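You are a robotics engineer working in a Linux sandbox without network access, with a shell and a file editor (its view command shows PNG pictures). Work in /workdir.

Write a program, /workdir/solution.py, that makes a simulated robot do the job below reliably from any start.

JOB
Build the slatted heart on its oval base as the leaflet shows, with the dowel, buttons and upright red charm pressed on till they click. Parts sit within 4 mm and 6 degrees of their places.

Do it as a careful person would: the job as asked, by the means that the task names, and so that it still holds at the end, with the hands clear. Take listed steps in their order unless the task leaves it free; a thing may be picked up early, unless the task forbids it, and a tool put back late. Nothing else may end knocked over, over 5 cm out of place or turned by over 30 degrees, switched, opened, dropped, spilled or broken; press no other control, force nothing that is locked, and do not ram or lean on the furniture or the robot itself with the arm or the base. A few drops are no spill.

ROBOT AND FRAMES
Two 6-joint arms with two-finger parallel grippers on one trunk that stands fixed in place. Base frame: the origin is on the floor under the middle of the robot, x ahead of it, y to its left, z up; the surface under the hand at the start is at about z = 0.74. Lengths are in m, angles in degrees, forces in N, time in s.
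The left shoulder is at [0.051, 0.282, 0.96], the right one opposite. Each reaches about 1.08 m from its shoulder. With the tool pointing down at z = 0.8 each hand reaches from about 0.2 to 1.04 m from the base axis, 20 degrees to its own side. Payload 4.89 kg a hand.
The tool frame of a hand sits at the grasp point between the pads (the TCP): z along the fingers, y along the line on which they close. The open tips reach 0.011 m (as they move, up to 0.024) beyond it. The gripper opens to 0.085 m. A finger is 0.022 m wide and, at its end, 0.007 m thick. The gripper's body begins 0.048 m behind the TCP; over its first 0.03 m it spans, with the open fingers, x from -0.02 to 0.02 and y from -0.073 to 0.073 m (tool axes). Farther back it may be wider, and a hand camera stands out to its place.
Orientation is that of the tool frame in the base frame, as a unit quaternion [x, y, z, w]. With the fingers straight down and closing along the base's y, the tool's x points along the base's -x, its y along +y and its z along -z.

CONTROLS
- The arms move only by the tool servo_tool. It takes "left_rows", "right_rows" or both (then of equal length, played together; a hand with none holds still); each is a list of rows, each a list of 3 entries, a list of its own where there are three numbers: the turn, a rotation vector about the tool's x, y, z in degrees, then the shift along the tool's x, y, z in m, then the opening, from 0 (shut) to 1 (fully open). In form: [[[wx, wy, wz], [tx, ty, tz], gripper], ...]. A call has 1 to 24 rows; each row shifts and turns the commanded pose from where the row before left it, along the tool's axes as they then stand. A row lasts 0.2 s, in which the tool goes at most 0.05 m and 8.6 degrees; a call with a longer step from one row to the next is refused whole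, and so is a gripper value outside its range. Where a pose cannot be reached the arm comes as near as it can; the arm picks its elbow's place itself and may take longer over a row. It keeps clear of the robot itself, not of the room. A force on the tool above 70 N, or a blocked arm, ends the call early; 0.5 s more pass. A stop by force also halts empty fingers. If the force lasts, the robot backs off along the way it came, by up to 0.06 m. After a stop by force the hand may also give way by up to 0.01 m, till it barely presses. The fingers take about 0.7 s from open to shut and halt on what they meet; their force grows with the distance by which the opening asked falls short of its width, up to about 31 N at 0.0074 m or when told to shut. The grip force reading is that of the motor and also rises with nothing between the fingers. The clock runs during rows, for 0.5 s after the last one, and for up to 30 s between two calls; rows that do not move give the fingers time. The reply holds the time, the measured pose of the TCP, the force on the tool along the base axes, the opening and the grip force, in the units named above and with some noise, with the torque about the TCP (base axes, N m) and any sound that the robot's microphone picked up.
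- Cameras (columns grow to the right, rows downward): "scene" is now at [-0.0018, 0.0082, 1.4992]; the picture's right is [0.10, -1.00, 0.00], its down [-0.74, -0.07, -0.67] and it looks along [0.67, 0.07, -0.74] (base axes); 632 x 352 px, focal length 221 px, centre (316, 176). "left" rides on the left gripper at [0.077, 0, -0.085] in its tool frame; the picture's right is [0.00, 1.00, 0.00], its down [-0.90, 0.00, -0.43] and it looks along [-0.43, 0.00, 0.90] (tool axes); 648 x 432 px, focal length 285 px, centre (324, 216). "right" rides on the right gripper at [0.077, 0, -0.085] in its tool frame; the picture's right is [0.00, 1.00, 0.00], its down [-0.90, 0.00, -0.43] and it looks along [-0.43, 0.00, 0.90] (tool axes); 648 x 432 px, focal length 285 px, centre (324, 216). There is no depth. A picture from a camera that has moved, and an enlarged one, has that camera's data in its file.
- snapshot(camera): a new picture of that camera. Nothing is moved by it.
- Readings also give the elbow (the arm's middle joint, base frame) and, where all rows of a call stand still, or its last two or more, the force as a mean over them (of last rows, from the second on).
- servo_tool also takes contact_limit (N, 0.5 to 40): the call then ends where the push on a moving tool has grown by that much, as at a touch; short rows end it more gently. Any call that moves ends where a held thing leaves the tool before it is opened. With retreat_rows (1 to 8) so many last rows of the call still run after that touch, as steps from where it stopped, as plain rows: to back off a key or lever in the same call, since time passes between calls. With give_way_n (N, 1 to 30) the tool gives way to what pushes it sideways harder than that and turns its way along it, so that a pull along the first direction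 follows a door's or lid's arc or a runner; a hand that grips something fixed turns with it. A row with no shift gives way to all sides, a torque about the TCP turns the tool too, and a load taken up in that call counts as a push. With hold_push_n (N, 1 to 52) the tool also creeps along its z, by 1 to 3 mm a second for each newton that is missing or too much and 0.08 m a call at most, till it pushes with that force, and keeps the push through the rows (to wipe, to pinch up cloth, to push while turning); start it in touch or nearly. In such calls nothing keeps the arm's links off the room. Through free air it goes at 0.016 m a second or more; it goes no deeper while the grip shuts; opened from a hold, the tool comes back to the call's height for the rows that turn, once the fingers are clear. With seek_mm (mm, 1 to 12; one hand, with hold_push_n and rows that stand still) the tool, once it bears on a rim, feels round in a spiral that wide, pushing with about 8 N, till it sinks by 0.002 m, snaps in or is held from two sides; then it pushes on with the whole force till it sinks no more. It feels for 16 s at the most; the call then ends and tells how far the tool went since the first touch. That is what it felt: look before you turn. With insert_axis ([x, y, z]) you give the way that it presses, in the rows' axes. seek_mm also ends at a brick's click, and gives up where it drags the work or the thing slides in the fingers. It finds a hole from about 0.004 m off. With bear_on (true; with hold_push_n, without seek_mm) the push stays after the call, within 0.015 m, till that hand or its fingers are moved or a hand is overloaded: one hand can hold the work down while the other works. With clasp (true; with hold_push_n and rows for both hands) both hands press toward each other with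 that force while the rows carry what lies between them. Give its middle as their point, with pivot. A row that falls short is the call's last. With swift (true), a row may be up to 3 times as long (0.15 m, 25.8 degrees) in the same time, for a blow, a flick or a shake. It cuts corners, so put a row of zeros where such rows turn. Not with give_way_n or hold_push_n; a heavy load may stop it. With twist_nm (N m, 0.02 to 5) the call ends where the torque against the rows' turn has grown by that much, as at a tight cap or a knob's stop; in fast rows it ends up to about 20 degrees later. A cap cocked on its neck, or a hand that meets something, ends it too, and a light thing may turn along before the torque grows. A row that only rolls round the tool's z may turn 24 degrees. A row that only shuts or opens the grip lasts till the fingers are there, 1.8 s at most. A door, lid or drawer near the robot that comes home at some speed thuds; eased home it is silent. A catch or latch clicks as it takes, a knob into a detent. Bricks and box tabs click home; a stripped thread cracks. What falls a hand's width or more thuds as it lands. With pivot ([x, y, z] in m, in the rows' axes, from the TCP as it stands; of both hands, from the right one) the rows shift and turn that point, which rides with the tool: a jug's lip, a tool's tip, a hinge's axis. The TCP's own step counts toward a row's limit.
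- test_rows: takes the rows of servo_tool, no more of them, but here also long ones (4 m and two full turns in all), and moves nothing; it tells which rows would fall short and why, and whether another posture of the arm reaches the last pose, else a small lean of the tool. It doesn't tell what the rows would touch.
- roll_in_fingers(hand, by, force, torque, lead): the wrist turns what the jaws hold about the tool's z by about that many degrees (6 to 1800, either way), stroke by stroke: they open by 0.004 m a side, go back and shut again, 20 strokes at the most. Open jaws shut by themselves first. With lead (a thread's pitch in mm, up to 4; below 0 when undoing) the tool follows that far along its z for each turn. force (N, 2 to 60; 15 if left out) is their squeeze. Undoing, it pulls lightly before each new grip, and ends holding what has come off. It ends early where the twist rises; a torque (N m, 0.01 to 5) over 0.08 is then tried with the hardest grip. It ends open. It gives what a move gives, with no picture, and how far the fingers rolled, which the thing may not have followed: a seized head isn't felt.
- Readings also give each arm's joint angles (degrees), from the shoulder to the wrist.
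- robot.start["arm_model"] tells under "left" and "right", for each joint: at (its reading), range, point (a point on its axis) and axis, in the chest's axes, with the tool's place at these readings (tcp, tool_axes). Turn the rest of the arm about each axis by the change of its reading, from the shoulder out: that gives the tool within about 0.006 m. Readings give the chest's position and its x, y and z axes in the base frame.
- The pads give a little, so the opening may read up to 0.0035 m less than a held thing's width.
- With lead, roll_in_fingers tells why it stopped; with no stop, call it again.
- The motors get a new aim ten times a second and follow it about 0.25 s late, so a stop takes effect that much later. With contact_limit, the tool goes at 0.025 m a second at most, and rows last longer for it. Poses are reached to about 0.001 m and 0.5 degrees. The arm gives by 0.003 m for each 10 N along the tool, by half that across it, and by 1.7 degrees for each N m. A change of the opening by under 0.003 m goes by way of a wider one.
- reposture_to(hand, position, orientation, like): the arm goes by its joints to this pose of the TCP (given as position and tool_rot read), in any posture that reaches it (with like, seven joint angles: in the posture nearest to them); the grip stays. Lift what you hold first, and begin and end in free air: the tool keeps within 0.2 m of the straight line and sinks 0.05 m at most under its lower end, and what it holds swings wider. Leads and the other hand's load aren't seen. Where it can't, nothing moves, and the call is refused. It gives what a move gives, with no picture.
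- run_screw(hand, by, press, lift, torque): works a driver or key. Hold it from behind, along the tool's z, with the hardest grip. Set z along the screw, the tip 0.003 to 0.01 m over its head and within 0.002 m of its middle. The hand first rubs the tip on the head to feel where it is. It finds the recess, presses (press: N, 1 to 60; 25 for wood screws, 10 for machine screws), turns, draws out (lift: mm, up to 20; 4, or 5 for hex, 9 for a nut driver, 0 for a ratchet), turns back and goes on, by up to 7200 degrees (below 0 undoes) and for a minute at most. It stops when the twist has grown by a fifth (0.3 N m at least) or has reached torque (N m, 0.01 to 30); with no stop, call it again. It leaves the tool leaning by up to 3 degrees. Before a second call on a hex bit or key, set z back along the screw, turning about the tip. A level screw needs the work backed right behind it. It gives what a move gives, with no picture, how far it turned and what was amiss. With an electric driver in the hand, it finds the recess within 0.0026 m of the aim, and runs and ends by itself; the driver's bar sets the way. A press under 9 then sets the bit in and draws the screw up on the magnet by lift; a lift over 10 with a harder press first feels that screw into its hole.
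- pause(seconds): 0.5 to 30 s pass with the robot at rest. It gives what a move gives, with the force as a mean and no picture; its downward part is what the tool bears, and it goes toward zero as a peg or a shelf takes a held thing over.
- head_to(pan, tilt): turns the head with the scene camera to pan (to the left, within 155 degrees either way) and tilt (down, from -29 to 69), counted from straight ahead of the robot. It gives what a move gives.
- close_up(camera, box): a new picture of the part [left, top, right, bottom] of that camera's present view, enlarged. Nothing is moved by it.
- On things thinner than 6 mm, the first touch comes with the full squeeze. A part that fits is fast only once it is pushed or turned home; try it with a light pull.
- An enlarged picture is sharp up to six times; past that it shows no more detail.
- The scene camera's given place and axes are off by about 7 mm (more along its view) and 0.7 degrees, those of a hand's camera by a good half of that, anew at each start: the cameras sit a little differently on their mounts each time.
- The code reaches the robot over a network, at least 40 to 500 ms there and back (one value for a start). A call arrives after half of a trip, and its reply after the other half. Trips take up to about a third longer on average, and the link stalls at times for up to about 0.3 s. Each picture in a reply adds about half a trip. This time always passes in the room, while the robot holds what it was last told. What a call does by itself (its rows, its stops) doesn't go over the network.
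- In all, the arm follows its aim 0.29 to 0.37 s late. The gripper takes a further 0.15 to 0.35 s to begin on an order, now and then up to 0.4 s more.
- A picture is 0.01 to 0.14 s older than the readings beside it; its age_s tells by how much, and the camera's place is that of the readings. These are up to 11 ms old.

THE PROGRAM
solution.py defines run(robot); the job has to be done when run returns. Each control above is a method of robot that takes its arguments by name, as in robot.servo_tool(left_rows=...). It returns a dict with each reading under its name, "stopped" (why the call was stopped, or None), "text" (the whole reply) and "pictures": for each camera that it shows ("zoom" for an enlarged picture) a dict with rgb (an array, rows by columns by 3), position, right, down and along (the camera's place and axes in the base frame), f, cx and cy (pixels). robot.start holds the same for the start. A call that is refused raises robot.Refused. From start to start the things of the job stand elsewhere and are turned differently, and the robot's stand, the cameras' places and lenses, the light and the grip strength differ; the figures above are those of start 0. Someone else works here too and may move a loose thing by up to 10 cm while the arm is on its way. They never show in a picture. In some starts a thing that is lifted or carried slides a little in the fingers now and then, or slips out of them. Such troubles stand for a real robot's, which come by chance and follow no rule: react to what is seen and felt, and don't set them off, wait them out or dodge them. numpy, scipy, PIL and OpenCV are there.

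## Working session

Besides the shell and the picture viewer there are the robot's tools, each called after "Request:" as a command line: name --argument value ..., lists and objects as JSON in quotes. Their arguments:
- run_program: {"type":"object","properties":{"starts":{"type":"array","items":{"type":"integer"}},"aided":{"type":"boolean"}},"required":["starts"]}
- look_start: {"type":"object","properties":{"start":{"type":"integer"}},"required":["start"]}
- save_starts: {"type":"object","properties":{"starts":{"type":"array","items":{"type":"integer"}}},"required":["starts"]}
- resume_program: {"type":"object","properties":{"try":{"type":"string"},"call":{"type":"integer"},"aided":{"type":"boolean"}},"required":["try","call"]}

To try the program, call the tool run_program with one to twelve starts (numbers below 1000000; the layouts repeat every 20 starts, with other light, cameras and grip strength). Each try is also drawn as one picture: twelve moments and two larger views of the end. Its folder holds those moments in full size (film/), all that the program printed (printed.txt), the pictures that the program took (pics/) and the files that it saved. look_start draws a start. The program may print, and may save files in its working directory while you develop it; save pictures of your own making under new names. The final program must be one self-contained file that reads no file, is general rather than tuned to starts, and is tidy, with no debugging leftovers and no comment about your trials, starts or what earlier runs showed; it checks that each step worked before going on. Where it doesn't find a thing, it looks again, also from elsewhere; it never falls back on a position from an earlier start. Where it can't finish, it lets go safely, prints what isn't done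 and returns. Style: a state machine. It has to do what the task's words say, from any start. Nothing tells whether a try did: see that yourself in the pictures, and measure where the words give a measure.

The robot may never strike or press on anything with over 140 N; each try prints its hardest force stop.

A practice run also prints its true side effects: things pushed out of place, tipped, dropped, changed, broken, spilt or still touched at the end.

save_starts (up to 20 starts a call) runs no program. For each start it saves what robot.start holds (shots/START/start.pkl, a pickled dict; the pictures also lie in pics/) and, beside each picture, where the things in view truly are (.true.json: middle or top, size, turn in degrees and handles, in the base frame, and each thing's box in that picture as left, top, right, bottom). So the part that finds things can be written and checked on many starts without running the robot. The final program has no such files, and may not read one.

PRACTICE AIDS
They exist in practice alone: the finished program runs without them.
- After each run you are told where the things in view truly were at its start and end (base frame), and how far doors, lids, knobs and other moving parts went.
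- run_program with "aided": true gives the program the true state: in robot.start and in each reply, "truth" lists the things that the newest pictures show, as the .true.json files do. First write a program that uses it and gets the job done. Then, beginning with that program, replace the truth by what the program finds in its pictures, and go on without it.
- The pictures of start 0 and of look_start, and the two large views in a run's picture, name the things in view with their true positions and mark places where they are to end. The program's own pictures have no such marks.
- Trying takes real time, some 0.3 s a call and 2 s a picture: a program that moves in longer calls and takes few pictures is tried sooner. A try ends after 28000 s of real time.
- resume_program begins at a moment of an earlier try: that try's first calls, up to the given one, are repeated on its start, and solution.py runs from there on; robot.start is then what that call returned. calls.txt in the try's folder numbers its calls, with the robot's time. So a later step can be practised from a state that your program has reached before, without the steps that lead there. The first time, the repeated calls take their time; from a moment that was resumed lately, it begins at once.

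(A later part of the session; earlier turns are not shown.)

```bash
cd /workdir; wc -l dev/src/*.py; ls runs | tail -30; cat dev/src/40_arm.py
```

```text
   123 dev/src/10_geometry.py
   227 dev/src/20_body.py
    91 dev/src/25_shapes.py
   230 dev/src/30_vision.py
   245 dev/src/35_parts.py
   132 dev/src/37_spotting.py
   153 dev/src/38_scene.py
   293 dev/src/39_planner.py
   190 dev/src/40_arm.py
   509 dev/src/50_cell.py
   204 dev/src/60_job.py
  2397 total
041_start2
041_start3
041_start4
041_start5
041_start6
041_start7
042_start0
042_start1
042_start10
042_start11
042_start12
042_start13
042_start2
042_start3
042_start4
042_start5
042_start7
042_start8
043_start1
043_start10
043_start13
043_start14
043_start15
043_start17
043_start18
043_start19
043_start2
043_start3
043_start4
043_start7
# ----------------------------------------------------------- moving an arm

FELL_SHORT = "the arm fell short of its aim"


class Arm:
    """One arm with its gripper and camera. It remembers the pose that it was last told."""

    def __init__(self, link, hand):
        self.link, self.hand = link, hand
        self.aim = self.pose
        self.opening = min(self.gap, FULL_GAP)
        self.mount = NOMINAL_MOUNT
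        self.held, self.hold, self.width, self.held_gap = None, None, None, None

    def reading(self, name):
        return self.link.last[f"{self.hand}_{name}"]

    @property
    def pose(self):
        pose = shift(1000 * np.array(self.reading("position")))
        pose[:3, :3] = Rotation.from_quat(self.reading("tool_rot")).as_matrix()
        return pose

    @property
    def joints(self):
        return np.delete(self.reading("joint angles"), 2)

    @property
    def gap(self):
        return 1000 * self.reading("finger_gap")

    @property
    def force(self):
        return np.array(self.link.last.get(f"{self.hand}_mean force") or self.reading("wrist_force"))

    def balls(self):
        return arm_balls(self.hand, self.joints, self.gap)

    def follow(self, poses, still=0, **options):
        """Plays the poses as rows; returns why the robot stopped early, or None."""
        poses = list(poses)
        poses += [poses[-1] if poses else self.aim] * still
        for first in range(0, len(poses), 24):
            rows = []
            for pose in poses[first:first + 24]:
                step = difference(self.aim, pose)
                rows.append([step[3:].round(5).tolist(), (step[:3] / 1000).round(7).tolist(),
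                             float(self.opening / FULL_GAP)])
                self.aim = pose
            reply = self.link.call("servo_tool", **{f"{self.hand}_rows": rows}, **options)
            astray = difference(self.aim, self.pose)
            fell_short = length(astray[:3]) > 15 or length(astray[3:]) > 6
            if fell_short or "hold_push_n" in options:
                self.aim = self.pose
            if reply["stopped"] or fell_short:
                return reply["stopped"] or FELL_SHORT
        return None

    def slide(self, goal, step=45.0, still=0, **options):
        return self.follow(straight(self.aim, goal, step), still, **options)

    def lift(self, rise, step=30.0):
        return self.slide(shift(0, 0, rise) @ self.aim, step)

    def set_gap(self, gap):
        self.opening = float(np.clip(gap, 0, FULL_GAP))
        self.follow([], still=1)

    def settle(self, goal, within=0.4, free=None):
        """Corrects the pose by the readings; the direction named free does not count."""
        for _ in range(4):
            miss = place(goal) - place(self.pose)
            if free is not None:
                miss -= free * (miss @ free)
            if length(miss) < within and length(difference(self.pose, goal)[3:]) < 0.5:
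                break
            self.aim = self.pose
            self.slide(goal, still=1)
        self.aim = self.pose

    def feel(self, goal, limit, step):
        """Creeps toward the goal till something pushes back; returns how far it fell short."""
        ahead = unit(place(goal) - place(self.aim))
        self.slide(goal, step, contact_limit=limit)
        return (place(goal) - place(self.pose)) @ ahead

    def seek(self, outward):
        """Bears on what is ahead and feels round for the way in."""
        self.follow([], still=3, hold_push_n=8, seek_mm=3, insert_axis=(-outward @ self.aim[:3, :3]).tolist())

    def press(self, outward, force):
        """Pushes on in small steps till something clicks or holds with this force."""
        clicks = self.link.clicks
        for _ in range(12):
            self.slide(shift(-1.3 * outward) @ self.aim, 1, still=3)
            if self.link.clicks > clicks or self.force @ outward > force:
                break

    def take(self, kind, hold, grip):
        """Notes what the fingers have shut on; they centre it and square it up."""
        nearest = min((hold @ spin for spin in kind.spins),
                      key=lambda pose: length(difference(pose, inverse(grip.pose))[3:]))
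        slip = difference(np.eye(4), nearest @ grip.pose) * (1, 0, 1, 0, 1, 0)
        self.held, self.hold = kind, nudge(slip) @ inverse(grip.pose)
        self.width, self.held_gap = grip.width, self.gap

    def travel(self, path, pace=1.0):
        """Goes through the postures; returns why the robot stopped early, or None."""
        joints = np.vstack([np.linspace(a, b, 2 + int(np.abs(b - a).max() * 2))
                            for a, b in zip(path, path[1:])])
        poses = forward(self.hand, joints)[0]
        bent = np.abs(joints[:, 4]) > WRIST_STRAIGHT
        bent[[0, -1]] = True
        rows, last = [], 0
        for k in np.flatnonzero(bent)[1:]:
            if not bent[k - 1]:
                stopped = self.follow(rows) or self.swing_wrist(poses[k], joints[k])
                if stopped:
                    return stopped
                rows, last = [], k
                continue
            step = difference(poses[last], poses[k])
            share = max(length(step[:3]) / 36, length(step[3:]) / 6.5,
                        np.abs(joints[k] - joints[last]).max() / 9)
            if share > pace or k == len(joints) - 1 or not bent[k + 1]:
                rows += straight(rows[-1] if rows else self.aim, poses[k], 48, 8.4)
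                last = k
        return self.follow(rows, still=1)

    def swing_wrist(self, pose, joints):
        """Takes the wrist through its straight position, which rows cannot do."""
        reply = self.link.call(
            "reposture_to", hand=self.hand, position=(place(pose) / 1000).tolist(),
            orientation=Rotation.from_matrix(pose[:3, :3]).as_quat().tolist(),
            like=np.insert(joints, 2, 0).tolist())
        self.aim = self.pose if reply["stopped"] else pose
        return reply["stopped"]

    def view(self, points=None, border=0.0):
        """A picture from the hand's camera, enlarged to the points if there are any."""
        if points is None:
            picture = self.link.picture("snapshot", self.hand, camera=self.hand)
        else:
            window = window_around(self.pose @ self.mount, self.link.lens[self.hand], points, border)
            picture = self.link.picture("close_up", "zoom", camera=self.hand, box=window)
        axes = np.array([picture["right"], picture["down"], picture["along"]]).T
        tool = self.pose
        tool[:3, :3] = Rotation.from_matrix(axes).as_matrix() @ NOMINAL_MOUNT[:3, :3].T
        return View(picture, tool, self.mount, self.gap)

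    def calibrate(self):
        """Finds how the camera sits on the hand from the look of its own fingers."""
        sights = []
        for gap in (17, 50, FULL_GAP):
            self.set_gap(gap)
            self.follow([], still=1)
            view = self.view(apply(self.pose, [(11, -50, -25), (11, 50, -25), (11, 0, 26), (10, 0, -54)]), 9)
            view.camera = NOMINAL_MOUNT
            sights.append((view, gripper_edges(view.gap), None))
        best = max((fit(sights, shift(depth * NOMINAL_MOUNT[:3, 2]), (5, 5, 5, 0.4, 0.4, 0.4), search=8)
                    for depth in (-7, -2, 2, 7)), key=lambda found: found.support)
        if best.support > 0.75:
            self.mount = inverse(best.pose) @ NOMINAL_MOUNT
        return best.support > 0.75


class Link:
    """The connection to the robot: its newest readings and the clicks that it has heard."""

    def __init__(self, robot):
        self.robot, self.last, self.clicks = robot, robot.start, 0
        self.lens = {hand: robot.start["pictures"][hand] for hand in HANDS}
        self.arms = {hand: Arm(self, hand) for hand in HANDS}

    def call(self, control, **arguments):
        try:
            self.last = getattr(self.robot, control)(**arguments)
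        except self.robot.Refused as refusal:
            raise Trouble(f"{control} was refused: {refusal}") from refusal
        self.clicks += "snap" in str(self.last.get("heard", ""))
        if self.last["stopped"]:
            for arm in self.arms.values():
                arm.aim = arm.pose
        return self.last

    def picture(self, control, name, **arguments):
        return getattr(self.robot, control)(**arguments)["pictures"][name]
```

```bash
cd /workdir; cat dev/src/50_cell.py
```

```text
# -------------------------------------------------------------------- skills

SURVEY_POSES = {hand: [downward((x, y, 1180), 180, tilt) for x, tilt in ((640, -8), (370, 0))]
                for hand, y in zip(HANDS, (200, -260))}
UNSEEN = box((150, 1400), (-800, 800), (TABLE, 1020))
LOOK_DIRECTIONS = [(side, tilt) for tilt in (0, -20, 20, -40) for side in (180, 135, 225, 90, 270)]


class Missing(Trouble):
    """A thing is not where it was last known to be."""

    def __init__(self, kind, point):
        super().__init__(f"the {kind.name} is not where it was")
        self.kind, self.point = kind, point


class NoWay(Trouble):
    """An arm cannot get to a posture."""


class Cell:
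    """Both arms and what is known of the table, with the skills that the job is made of."""

    def __init__(self, robot):
        self.link = Link(robot)
        self.arms = self.link.arms
        self.scene, self.steadier, self.steady_pose, self.strained = None, None, None, False
        self.shunned, self.searches, self.bumps = [], 0, 0

    def other(self, arm):
        return self.arms[OTHER[arm.hand]]

    def free_arms(self, point):
        """The arms that do not steady the frame, the one on the point's side first."""
        arms = sorted(self.arms.values(), key=lambda arm: (arm.hand == "left") != (point[1] > 0))
        return [arm for arm in arms if arm is not self.steadier]

    def planner(self, arm, scene=None):
        other = self.other(arm)
        return Planner(scene or self.scene, arm.hand, other.balls() if other is self.steadier else None)

    # Getting about.

    def route(self, arm, joints, margin):
        """A free way to the posture. Nothing may pass between empty fingers; a load stays over the table if it can."""
        boxes = self.scene.obstacles() if self.scene else [UNSEEN]
        between_fingers = box((-9, 9), (-arm.gap / 2, arm.gap / 2), (-40, fingertip(arm.gap)))
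        load = Thing(arm.held, arm.hold).boxes() if arm.held else [between_fingers]
        space = Space(arm.hand, arm.gap, boxes, self.other(arm).balls(), load)
        if arm.held:
            ends = forward(arm.hand, [arm.joints, joints])[0][:, :3, 3]
            space.fence = (np.minimum((self.scene.edge + 70, self.scene.low[1], TABLE), ends.min(0) - 12),
                           np.maximum(np.r_[self.scene.high + (80, 0), TABLE + 340], ends.max(0) + 40))
            path = space.route(arm.joints, joints, margin)
            if path:
                return path
            space.fence = None
        return space.route(arm.joints, joints, margin)

    def move(self, arm, joints):
        """Takes the arm to a posture; where it stalls or has bumped into something, it gives a wider berth."""
        if not arm.held and abs(arm.gap - arm.opening) > 4:
            arm.set_gap(arm.opening)
        for margin in (14, 28, 38)[min(self.bumps, 2):]:
            if np.abs(arm.joints - joints).max() < 0.5:
                return
            path = self.route(arm, joints, margin) or self.route(arm, joints, 6)
            if path is None:
                raise NoWay(f"the {arm.hand} arm finds no free way")
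            stopped = arm.travel(path)
            self.check_hold(arm)
            if stopped != FELL_SHORT:
                break
        if stopped:
            self.bumps += 1
            raise Trouble(stopped)

    def park(self, arm):
        self.move(arm, PARKED[arm.hand])

    def go(self, arm, joints):
        if self.other(arm) is not self.steadier:
            self.park(self.other(arm))
        self.move(arm, joints)

    def check_hold(self, arm):
        if arm.held and arm.gap < arm.held_gap - 4:
            lost, arm.held = Thing(arm.held, arm.pose @ arm.hold), None
            if lost.kind is STAND:
                self.scene.loose.append(Thing(STAND, flat(*place(lost.pose)[:2], TABLE, heading(lost.pose))))
            raise Missing(lost.kind, place(lost.pose))

    # Looking.

    def cover(self, arm, view, depth=np.inf, layers=()):
        """Where the arms, what the hand holds and these layers hide what lies at this depth."""
        balls = self.other(arm).balls()
        canvas = draw_balls(view, balls[view.depth(balls[:, :3]) < depth], gripper_cover(view))
        layers = [*layers, *Thing(arm.held, view.tool @ arm.hold).layers()] if arm.held else layers
        if layers:
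            canvas[cv2.dilate(draw(view, layers, np.eye(4))[0], np.ones((11, 11))) > 0] = 255
        return canvas

    def look(self, arm):
        view = arm.view()
        return view, self.cover(arm, view)

    def face(self, arm, point, distance, first=0):
        """Turns the hand's camera on a point from above; returns whether the arm could."""
        first %= len(LOOK_DIRECTIONS)
        joints = self.planner(arm).look_at(point, distance, LOOK_DIRECTIONS[first:] + LOOK_DIRECTIONS[:first])
        if joints is None:
            return False
        if not arm.held:
            arm.opening = FULL_GAP
        try:
            self.go(arm, joints)
        except NoWay:
            return False
        return True

    def search(self, kinds, near=None):
        """Looks over the table, from the given place outward, till no part of these kinds is lacking.
        A search that comes to nothing is followed by one from other directions."""
        scene = self.scene
        front, right, (back, left) = scene.edge + 40, scene.low[1], scene.high
        points = [np.array([x, y, TABLE]) for x in (back + 60, (front + back) / 2, front + 20)
                  for y in np.linspace(right + 20, left - 40, 4)]
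        if near is not None:
            points = sorted([np.r_[near[:2], TABLE], *points], key=lambda point: length(point - near))
        for point in points:
            if near is None and not any(map(scene.lacks, kinds)):
                return
            near = None
            for arm in self.free_arms(point)[::1 - 2 * (self.searches % 2)]:
                if self.face(arm, point, 380, 7 * self.searches):
                    scene.update(*self.look(arm))
                    break
        self.searches += 1

    def locate(self, arm, thing):
        """Measures a thing on the table from close by."""
        kind, scene = thing.kind, self.scene
        in_holder = kind is DOWEL and scene.dowel_in_holder
        anchor = flat(*place(thing.pose), heading(thing.pose))
        lying = np.eye(4) if in_holder else inverse(anchor) @ thing.pose
        corners = points_of(thing.layers())
        view = arm.view(corners[corners[:, 2] < TABLE + 100], 16)
        nearer = [layer for other in scene.loose + scene.built for layer in other.layers()
                  if other is not thing and other.kind is not HOLDER and length((other.middle - thing.middle)[:2]) < 200]
        nearer += [layer.moved(tray.pose) for tray in scene.trays for layer in TRAY_WALLS]
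        nearer = [layer for layer in nearer if points_of([layer])[:, 2].max() > thing.middle[2]
                  and view.depth(points_of([layer])).min() > 15]
        cover = self.cover(arm, view, view.depth(thing.middle), nearer)
        layers = HOLDER.layers + [ROD] if in_holder else [layer.moved(lying) for layer in kind.layers]
        turns = {CHARM: (0, -14, 14), PURPLE: (0, 180), DOWEL: (0, -12, 12) if in_holder else (0,)}.get(kind, (0,))
        spread = (8, 8, 0.01, 0.01, 0.01, 0 if kind.round and abs(lying[2, 2]) > 0.9 else 6)
        found = best_fit([(view, layers, cover)], [anchor @ turn(Z, angle) for angle in turns], spread, 12)
        found.pose = found.pose @ lying
        if found.support < 0.8 and in_holder:
            leans = [found.pose @ turn(X, a) @ turn(Y, b) for a, b in itertools.product((0, -11, 11), repeat=2)]
            found = better(found, best_fit([(view, [ROD], cover)], leans, (1.5, 1.5, 1, 3, 3, 3), 0))
        elif found.support < (0.55 if kind is STAND else 0.75) and thing not in scene.built:
            found = better(found, self.examine(arm, thing))
        if found.support < 0.55:
            scene.forget(thing)
            raise Missing(kind, thing.middle)
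        scene.displace(thing, found.pose)
        if kind.turning_grips and thing.rest != 1 and shows_hole(view, thing.middle + 6.5 * Z) != (thing.rest == 2):
            thing.pose = thing.pose @ shift(0, 0, 13) @ turn(Y, 180)

    def examine(self, arm, thing):
        """Finds from two pictures in which rest, how high and how aslant a thing has come to lie."""
        kind, looks, near = thing.kind, [], arm.aim
        for pose in (near @ shift(0, 0, -45), near):
            arm.slide(pose, 15, still=2)
            view = arm.view(points_of(thing.layers()), 22)
            looks.append((view, self.cover(arm, view, view.depth(thing.middle))))
        anchor = thing.pose @ inverse(kind.rests[thing.rest])
        level = self.scene.level(kind, thing.middle)
        slant = {BUTTON: 1, CHARM: 3, BEAD: 15}.get(kind, 8)
        fits = []
        for number, rest in enumerate(kind.rests):
            sights = [(view, [layer.moved(rest) for layer in kind.layers], cover) for view, cover in looks]
            yaws = kind.headings(number, 30) if kind in SMALL_PARTS else heading(anchor) + np.array([0, -8, 8, 180])
            rough = max((fit(sights, flat(*place(anchor)[:2], level, yaw), (8, 8, 3, slant / 3, slant / 3, 15), 12)
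                         for yaw in yaws), key=lambda found: found.support)
            toward = place(looks[1][0].camera) - place(rough.pose)
            guesses = [shift(toward * rise / toward[2]) @ rough.pose for rise in (0, 7, 14, -7)]
            fits.append(best_fit(sights, guesses, (8, 8, 6, slant, slant, 10), 6))
            fits[-1].pose = fits[-1].pose @ rest
            sunk = level - points_of(Thing(kind, fits[-1].pose).layers())[:, 2].min()
            fits[-1].support -= 0.3 * (sunk > (10 if level > TABLE + 10 else 2.5))
        return max(fits, key=lambda found: found.support)

    def find_stand(self, arms):
        """Measures the stand from above with the first of the arms that can look there."""
        stand = self.scene.stand
        for arm, first in itertools.product(arms, (0, 0, 7)):
            if self.face(arm, place(stand.pose), 380, first):
                try:
                    return self.locate(arm, stand)
                except Missing:
                    self.scene.spot_stand(*self.look(arm))
        raise Trouble("the stand cannot be seen")

    def twist(self, arm):
        """How many degrees the frame is turned against the stand; None if that does not show."""
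        frame = self.scene.find_built(FRAME)
        if not self.face(arm, place(frame.pose), 330):
            return None
        riders = self.scene.riders(frame)
        view = arm.view(points_of(self.scene.shown(riders, riders)), 15)
        layers = [layer.moved(inverse(frame.pose)) for thing in riders for layer in thing.layers()]
        square_on = self.scene.stand.pose @ FRAME_SEAT.pose
        found = best_fit([(view, layers, self.cover(arm, view, 330))], [square_on], (3, 0.5, 3, 0.5, 5, 0.5), 8)
        return abs(difference(square_on, found.pose)[4]) if found.support > 0.35 else None

    def measure_hold(self, arm, knocked):
        """Corrects how the part sits in the fingers. The camera judges depth poorly, so that is
        left as it was unless the part has plainly slid; upright parts slide along their axis."""
        tip = np.array([0, 0, fingertip(arm.gap) - 5])
        upright = arm.held in (DOWEL, BEAD)
        axis = -arm.hold[:3, 2] if upright else tip - place(arm.mount)
        anchor = shift(tip) @ turn(Y, np.degrees(np.arctan2(axis[0], axis[2])))
        part = Thing(arm.held, inverse(anchor) @ arm.hold)
        corners = points_of(part.layers())
        view = arm.view(apply(arm.pose @ anchor, corners[length(corners) < 130]), 10)
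        sights = [(view, part.layers(), gripper_cover(view))]
        guess = view.tool @ anchor
        if upright:
            spread = (0.05, 0.5, 3, 0.1, 2 if knocked else 0.02, 0.1)
            best = best_fit(sights, [guess @ shift(0, 0, slide) for slide in (0, 4, 8)], spread, 0)
            slid = best.support < 0.7
        else:
            best = fit(sights, guess, (3, 0.5, 0.05, 0.1, 0.3, 0.1))
            slid = abs(difference(guess, best.pose)[0]) > 0.8
        if slid or best.support < 0.85 and not upright:
            ways = ((0, 0, 0), (0, 0, 5), (-5, 0, 0), (5, 0, 0))
            loose = best_fit(sights, [guess @ shift(way) for way in ways], (3, 0.5, 3, 0.1, 1, 0.1), 5)
            best = loose if slid and not upright or loose.support > best.support + 0.1 else best
        if best.support > 0.6:
            arm.hold = inverse(view.tool) @ best.pose @ part.pose

    def measure_host(self, arm, seat):
        """Measures what the held part goes on: first all of it, then the seat enlarged."""
        host = self.scene.host(seat)
        back = inverse(host.pose)
        riders = self.scene.riders(host)
        spread = (6, 0.5, 6, 0.5, 4, 0.5) if seat.in_front else (8, 8, 0.01, 0.1, 0.1, 5)
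        if seat.kind is FRAME:
            spread = (8, 0.01, 0.01, 0.01, 0.01, 0.01)
        view = arm.view(points_of(self.scene.shown(riders, riders)), 10)
        cover = self.cover(arm, view, view.depth(place(host.pose)) - 30)
        layers = [layer.moved(back) for layer in self.scene.shown(riders, riders)]
        whole = best_fit([(view, layers, cover)], [host.pose], spread, 10)
        if whole.support < 0.45:
            raise Missing(host.kind, place(host.pose))
        self.scene.displace(host, whole.pose)

        mouth = seat.out(host.pose, seat.travel)
        view = arm.view(apply(mouth, seat.contacts), 45 if seat.kind in SLATS else 25)
        cover = self.cover(arm, view, view.depth(place(host.pose)) - 30)
        layers = [layer.moved(inverse(host.pose)) for layer in self.scene.shown(riders, [host])]
        close = fit([(view, layers, cover)], host.pose, (1, min(1, 2 * spread[1]), 0.01, 0.01, 0.01, 0.01), reach=1.2)
        if close.support > 0.4:
            self.scene.displace(host, close.pose)

    # Handling.

    def pick(self, arm, thing, options):
        """Takes a thing by one of the grips, which come with the strokes that are to follow."""
        planner = self.planner(arm)
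        untried = [option for option in options if option[0] not in self.shunned]

        def plan_for(*choices, like=None):
            return next(filter(None, (planner.fetch(thing, choice, like) for choice in choices)), None)

        plan = plan_for(untried, options)
        for _ in range(3):
            if not plan:
                break
            arm.opening = plan.stroke.gap
            self.go(arm, plan.stroke.joints)
            self.locate(arm, thing)
            plan = plan_for([option for option in options if option[0] is plan.grip], untried, options, like=arm.joints)
            if plan and np.abs(plan.stroke.joints - arm.joints).max() < 17:
                return self.grasp(arm, plan)
        raise Trouble(f"the {thing.kind.name} cannot be gripped like that where it lies")

    def grasp(self, arm, plan):
        thing, goal, width = plan.thing, plan.stroke.pose, plan.grip.width
        ahead = goal @ shift(0, 0, -APPROACH)
        arm.opening = plan.stroke.gap
        arm.slide(ahead)
        near = goal @ shift(0, 0, -min(width, 30) - 4)
        arm.slide(near, 15, still=1)
        arm.settle(near, free=goal[:3, 2])
        short = arm.feel(goal, 6, 3)
        if short < (DEEP_GRIP + 0.5 if thing.kind in SLATS and plan.grip.cost < SHALLOW_COST else 2):
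            arm.set_gap(width - 10)
        if abs(arm.gap + 0.5 - width) > 3.5:
            self.shunned.append(plan.grip)
            arm.set_gap(plan.stroke.gap)
            arm.slide(ahead, 15)
            raise Missing(thing.kind, thing.middle)
        arm.take(thing.kind, inverse(arm.pose) @ thing.pose, plan.grip)
        self.scene.loose.remove(thing)
        self.scene.dowel_in_holder &= thing.kind is not DOWEL
        arm.lift(18, 6)
        arm.lift(APPROACH - 18, 21)
        self.check_hold(arm)

    def release(self, arm, gap):
        """Lets go of what the hand holds and draws the hand back."""
        arm.held = None
        arm.set_gap(gap)
        arm.slide(arm.aim @ shift(0, 0, -20), 10)
        arm.slide(arm.aim @ shift(0, 0, 20 - APPROACH), 20, still=1)

    def put(self, arm, spots):
        """Lays what the hand holds on the first of these spots that it can reach."""
        planner = self.planner(arm)
        for spot in spots:
            thing = Thing(arm.held, spot)
            stroke = planner.put(thing, arm.hold, arm.width)
            if stroke:
                break
        else:
            raise Trouble(f"there is no place to lay the {arm.held.name}")
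        self.go(arm, stroke.joints)
        arm.slide(shift(0, 0, 16) @ stroke.pose, 15, still=1)
        arm.settle(shift(0, 0, 16) @ stroke.pose, free=Z)
        arm.feel(shift(0, 0, -0.5) @ stroke.pose, 5, 2)
        self.check_hold(arm)
        self.scene.loose.append(thing)
        self.release(arm, stroke.gap)
        return thing

    def empty_hands(self):
        for arm in self.arms.values():
            if arm.held:
                held = Thing(arm.held, arm.pose @ arm.hold)
                self.put(arm, (spot for rest in range(len(held.kind.rests))
                               for spot in free_spots(self.scene, held, rest)[:90:2]))

    def relocate(self, thing, spots):
        """Moves a loose thing to the first of the spots that a hand can bring it to; None if there is none."""
        kind, hands = thing.kind, []
        for arm in self.free_arms(thing.middle):
            planner = self.planner(arm, self.scene.without(thing))
            grips = [grip for grip in (kind.turning_grips if thing.rest else ()) or kind.grips if planner.pick(thing, grip)]
            hands += [(arm, planner, grips)] if grips else []
        for spot in spots if hands else ():
            for arm, planner, grips in hands:
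                puts = [(grip, planner.put(Thing(kind, spot), inverse(grip.pose), grip.width)) for grip in grips]
                if any(stroke for _, stroke in puts):
                    self.pick(arm, thing, [option for option in puts if option[1]])
                    moved = self.put(arm, itertools.chain([spot], spots))
                    moved.handled = thing.handled
                    return moved
        return None

    def drag(self, thing):
        """Slides a thing that is hemmed in to where it can be gripped."""
        small = thing.kind in SMALL_PARTS
        for from_behind in (small, not small)[::1 if thing.handled % 3 else -1]:
            for offset in itertools.islice(ways_out(self.scene, thing), 24):
                moved = Thing(thing.kind, shift(offset) @ thing.pose)
                for arm in self.free_arms(thing.middle):
                    planner = self.planner(arm, self.scene.without(thing))
                    stroke = planner.drag(thing, offset, from_behind)
                    if stroke and any(planner.pick(moved, grip) for grip in (*thing.kind.grips, *thing.kind.turning_grips)):
                        return self.draw_along(arm, thing, stroke, offset, from_behind)
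        raise Trouble(f"the {thing.kind.name} cannot be moved")

    def draw_along(self, arm, thing, stroke, offset, from_behind):
        arm.opening = FULL_GAP
        self.go(arm, stroke.joints)
        known = thing.middle
        self.locate(arm, thing)
        touch = shift(thing.middle - known) @ stroke.pose
        arm.set_gap(0)
        arm.slide(shift(0, 0, 22) @ touch, 15, still=1)
        arm.settle(shift(0, 0, 22) @ touch, free=Z)
        if from_behind:
            if arm.feel(touch, 3, 2) < 3:
                arm.slide(shift(offset + 3 * unit(offset)) @ arm.aim, 3, contact_limit=6)
                thing.pose = shift((place(arm.pose) - place(touch)) * (1, 1, 0)) @ thing.pose
        elif arm.feel(shift(0, 0, -4) @ touch, 2.5, 1.5) > 0.5:
            arm.follow([arm.aim] * 8 + straight(arm.aim, shift(1.2 * offset) @ arm.aim, 2.5), hold_push_n=4)
            thing.pose = shift(1.2 * offset) @ thing.pose
        arm.lift(APPROACH, 15)
        arm.set_gap(FULL_GAP)
        self.locate(arm, thing)

    def mount(self, arm, seat):
        """Brings the held part to its seat and leaves it there."""
        stroke = self.planner(arm).mount(seat, arm.hold, arm.width)
        if not stroke:
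            raise Trouble(f"the {seat.kind.name} cannot be mounted as it is held")
        self.go(arm, stroke.joints)
        clicks = self.link.clicks
        for attempt, aside in enumerate((0, 0, 1.6, -1.6)):
            if self.steadier:
                self.steadier.settle(self.steady_pose, 2)
            self.measure_hold(arm, attempt > 0)
            self.measure_host(arm, seat)
            seated = self.scene.host(seat).pose @ seat.pose
            goal = min((seated @ spin @ inverse(arm.hold) for spin in seat.kind.spins),
                       key=lambda pose: length(difference(arm.pose, pose)[3:]))
            outward = seated[:3, :3] @ seat.axis
            if self.insert(arm, seat, shift(aside * np.cross(goal[:3, 1], outward)) @ goal, outward):
                break
            arm.slide(shift((seat.travel + LOOK_GAP) * outward) @ goal, 10, still=1)
            self.check_hold(arm)
        else:
            raise Trouble(f"the {seat.kind.name} does not go on")
        if seat.clicks and self.link.clicks == clicks:
            arm.press(outward, seat.force)
        self.release(arm, arm.width + 7)
        return self.link.clicks > clicks

    def insert(self, arm, seat, goal, outward):
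        """Feels the part into its seat, as far as the fingers allow; returns whether it went in."""
        def left():
            return (place(arm.pose) - place(goal)) @ outward

        def advance(to, step):
            return left() < to + 1 or arm.feel(shift((to - left()) * outward) @ arm.aim, 5, step) < 1.8

        last = 2.0 if seat.clicks else 0.3
        if seat.kind in SLATS:
            tips = apply(inverse(arm.hold), [(x, 0, fingertip(arm.gap)) for x in (-10, 10)])
            last = max(3.5 - tips[:, 2].min(), 4.0)
        before = shift((seat.travel + 7) * outward) @ goal
        arm.slide(before, 15, still=1)
        arm.settle(before, free=outward)
        clicks = self.link.clicks
        if not advance(max(seat.travel - 8, last), 1) and left() > seat.travel - 4:
            arm.seek(outward)
            self.strained = True
        if left() < seat.travel - 5 and advance(8, 4):
            advance(last, 1.5)
        self.check_hold(arm)
        return left() < last + 2.5 or self.link.clicks > clicks

    def push_home(self, arm, seat, force):
        """Pushes a part that hangs in its seat with the shut fingers; returns whether it clicked."""
        seated = self.scene.host(seat).pose @ seat.pose
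        outward, clicks = seated[:3, 2], self.link.clicks
        leading_corner = (-np.clip(40 * outward @ arm.aim[:3, 0], -8, 8), 0, fingertip(0))
        goal = shift(apply(seated, (0, 0, seat.kind.bulk[0].top)) - apply(arm.aim, leading_corner)) @ arm.aim
        arm.opening = 0.0
        arm.slide(shift(max((place(goal) - place(arm.aim)) @ outward + 30, 0) * outward) @ arm.aim, 15)
        arm.slide(shift(30 * outward) @ goal, 15, still=3)
        arm.slide(shift(14 * outward) @ goal, 10, still=1)
        arm.settle(shift(14 * outward) @ goal, 0.8, outward)
        arm.feel(shift(outward) @ goal, 3, 1.5)
        arm.press(outward, force)
        arm.slide(shift(APPROACH * outward) @ goal, 15)
        arm.set_gap(FULL_GAP)
        return self.link.clicks > clicks

    def misfit(self, arm, seat):
        """Looks how far a part sits from its place and how far it is turned; None if it does not show.
        A part on the dowel can only be too high; if it shows to one side, the stand has slid."""
        host = self.scene.host(seat)
        thing = Thing(seat.kind, host.pose @ seat.pose)
        view = arm.view(points_of(thing.layers()), 14)
        layers = [ROD] if seat.kind is DOWEL else seat.kind.layers
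        sight = (view, layers, self.cover(arm, view, view.depth(place(thing.pose)) - 30))
        found = best_fit([sight], [thing.pose], (2, 2, 3, 0.3, 0.3, 0 if seat.kind.round else 3), 8)
        if found.support < 0.5:
            return None
        off = difference(thing.pose, found.pose)
        return length(off[:2]) if seat.in_front else abs(off[:3] @ seat.axis), length(off[3:])

    def steady(self, arm):
        """Takes hold of the frame from behind, so that parts can be pushed on it."""
        if self.steadier is arm and not self.strained:
            return
        self.unsteady()
        self.find_stand([arm])
        stroke = self.planner(arm).steady()
        if not stroke:
            raise Trouble("the frame cannot be held")
        arm.opening = stroke.gap
        self.go(arm, stroke.joints)
        near = stroke.pose @ shift(0, 0, -35)
        arm.slide(near, 15, still=1)
        arm.settle(near, free=near[:3, 2])
        if arm.feel(stroke.pose, 5, 4) > 2:
            arm.slide(stroke.pose @ shift(0, 0, -APPROACH), 15)
            raise Missing(STAND, place(self.scene.stand.pose))
        for gap in (75, 71, 67, 58):
            arm.set_gap(gap)
        self.steadier, self.steady_pose, self.strained = arm, arm.pose, False
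        if abs(arm.gap - 67.5) > 4.5:
            self.unsteady()
            raise Missing(STAND, place(self.scene.stand.pose))
        self.scene.displace(self.scene.find_built(FRAME), self.scene.stand.pose @ FRAME_SEAT.pose)

    def unsteady(self):
        if self.steadier:
            arm, self.steadier = self.steadier, None
            self.release(arm, FULL_GAP - 3)
```

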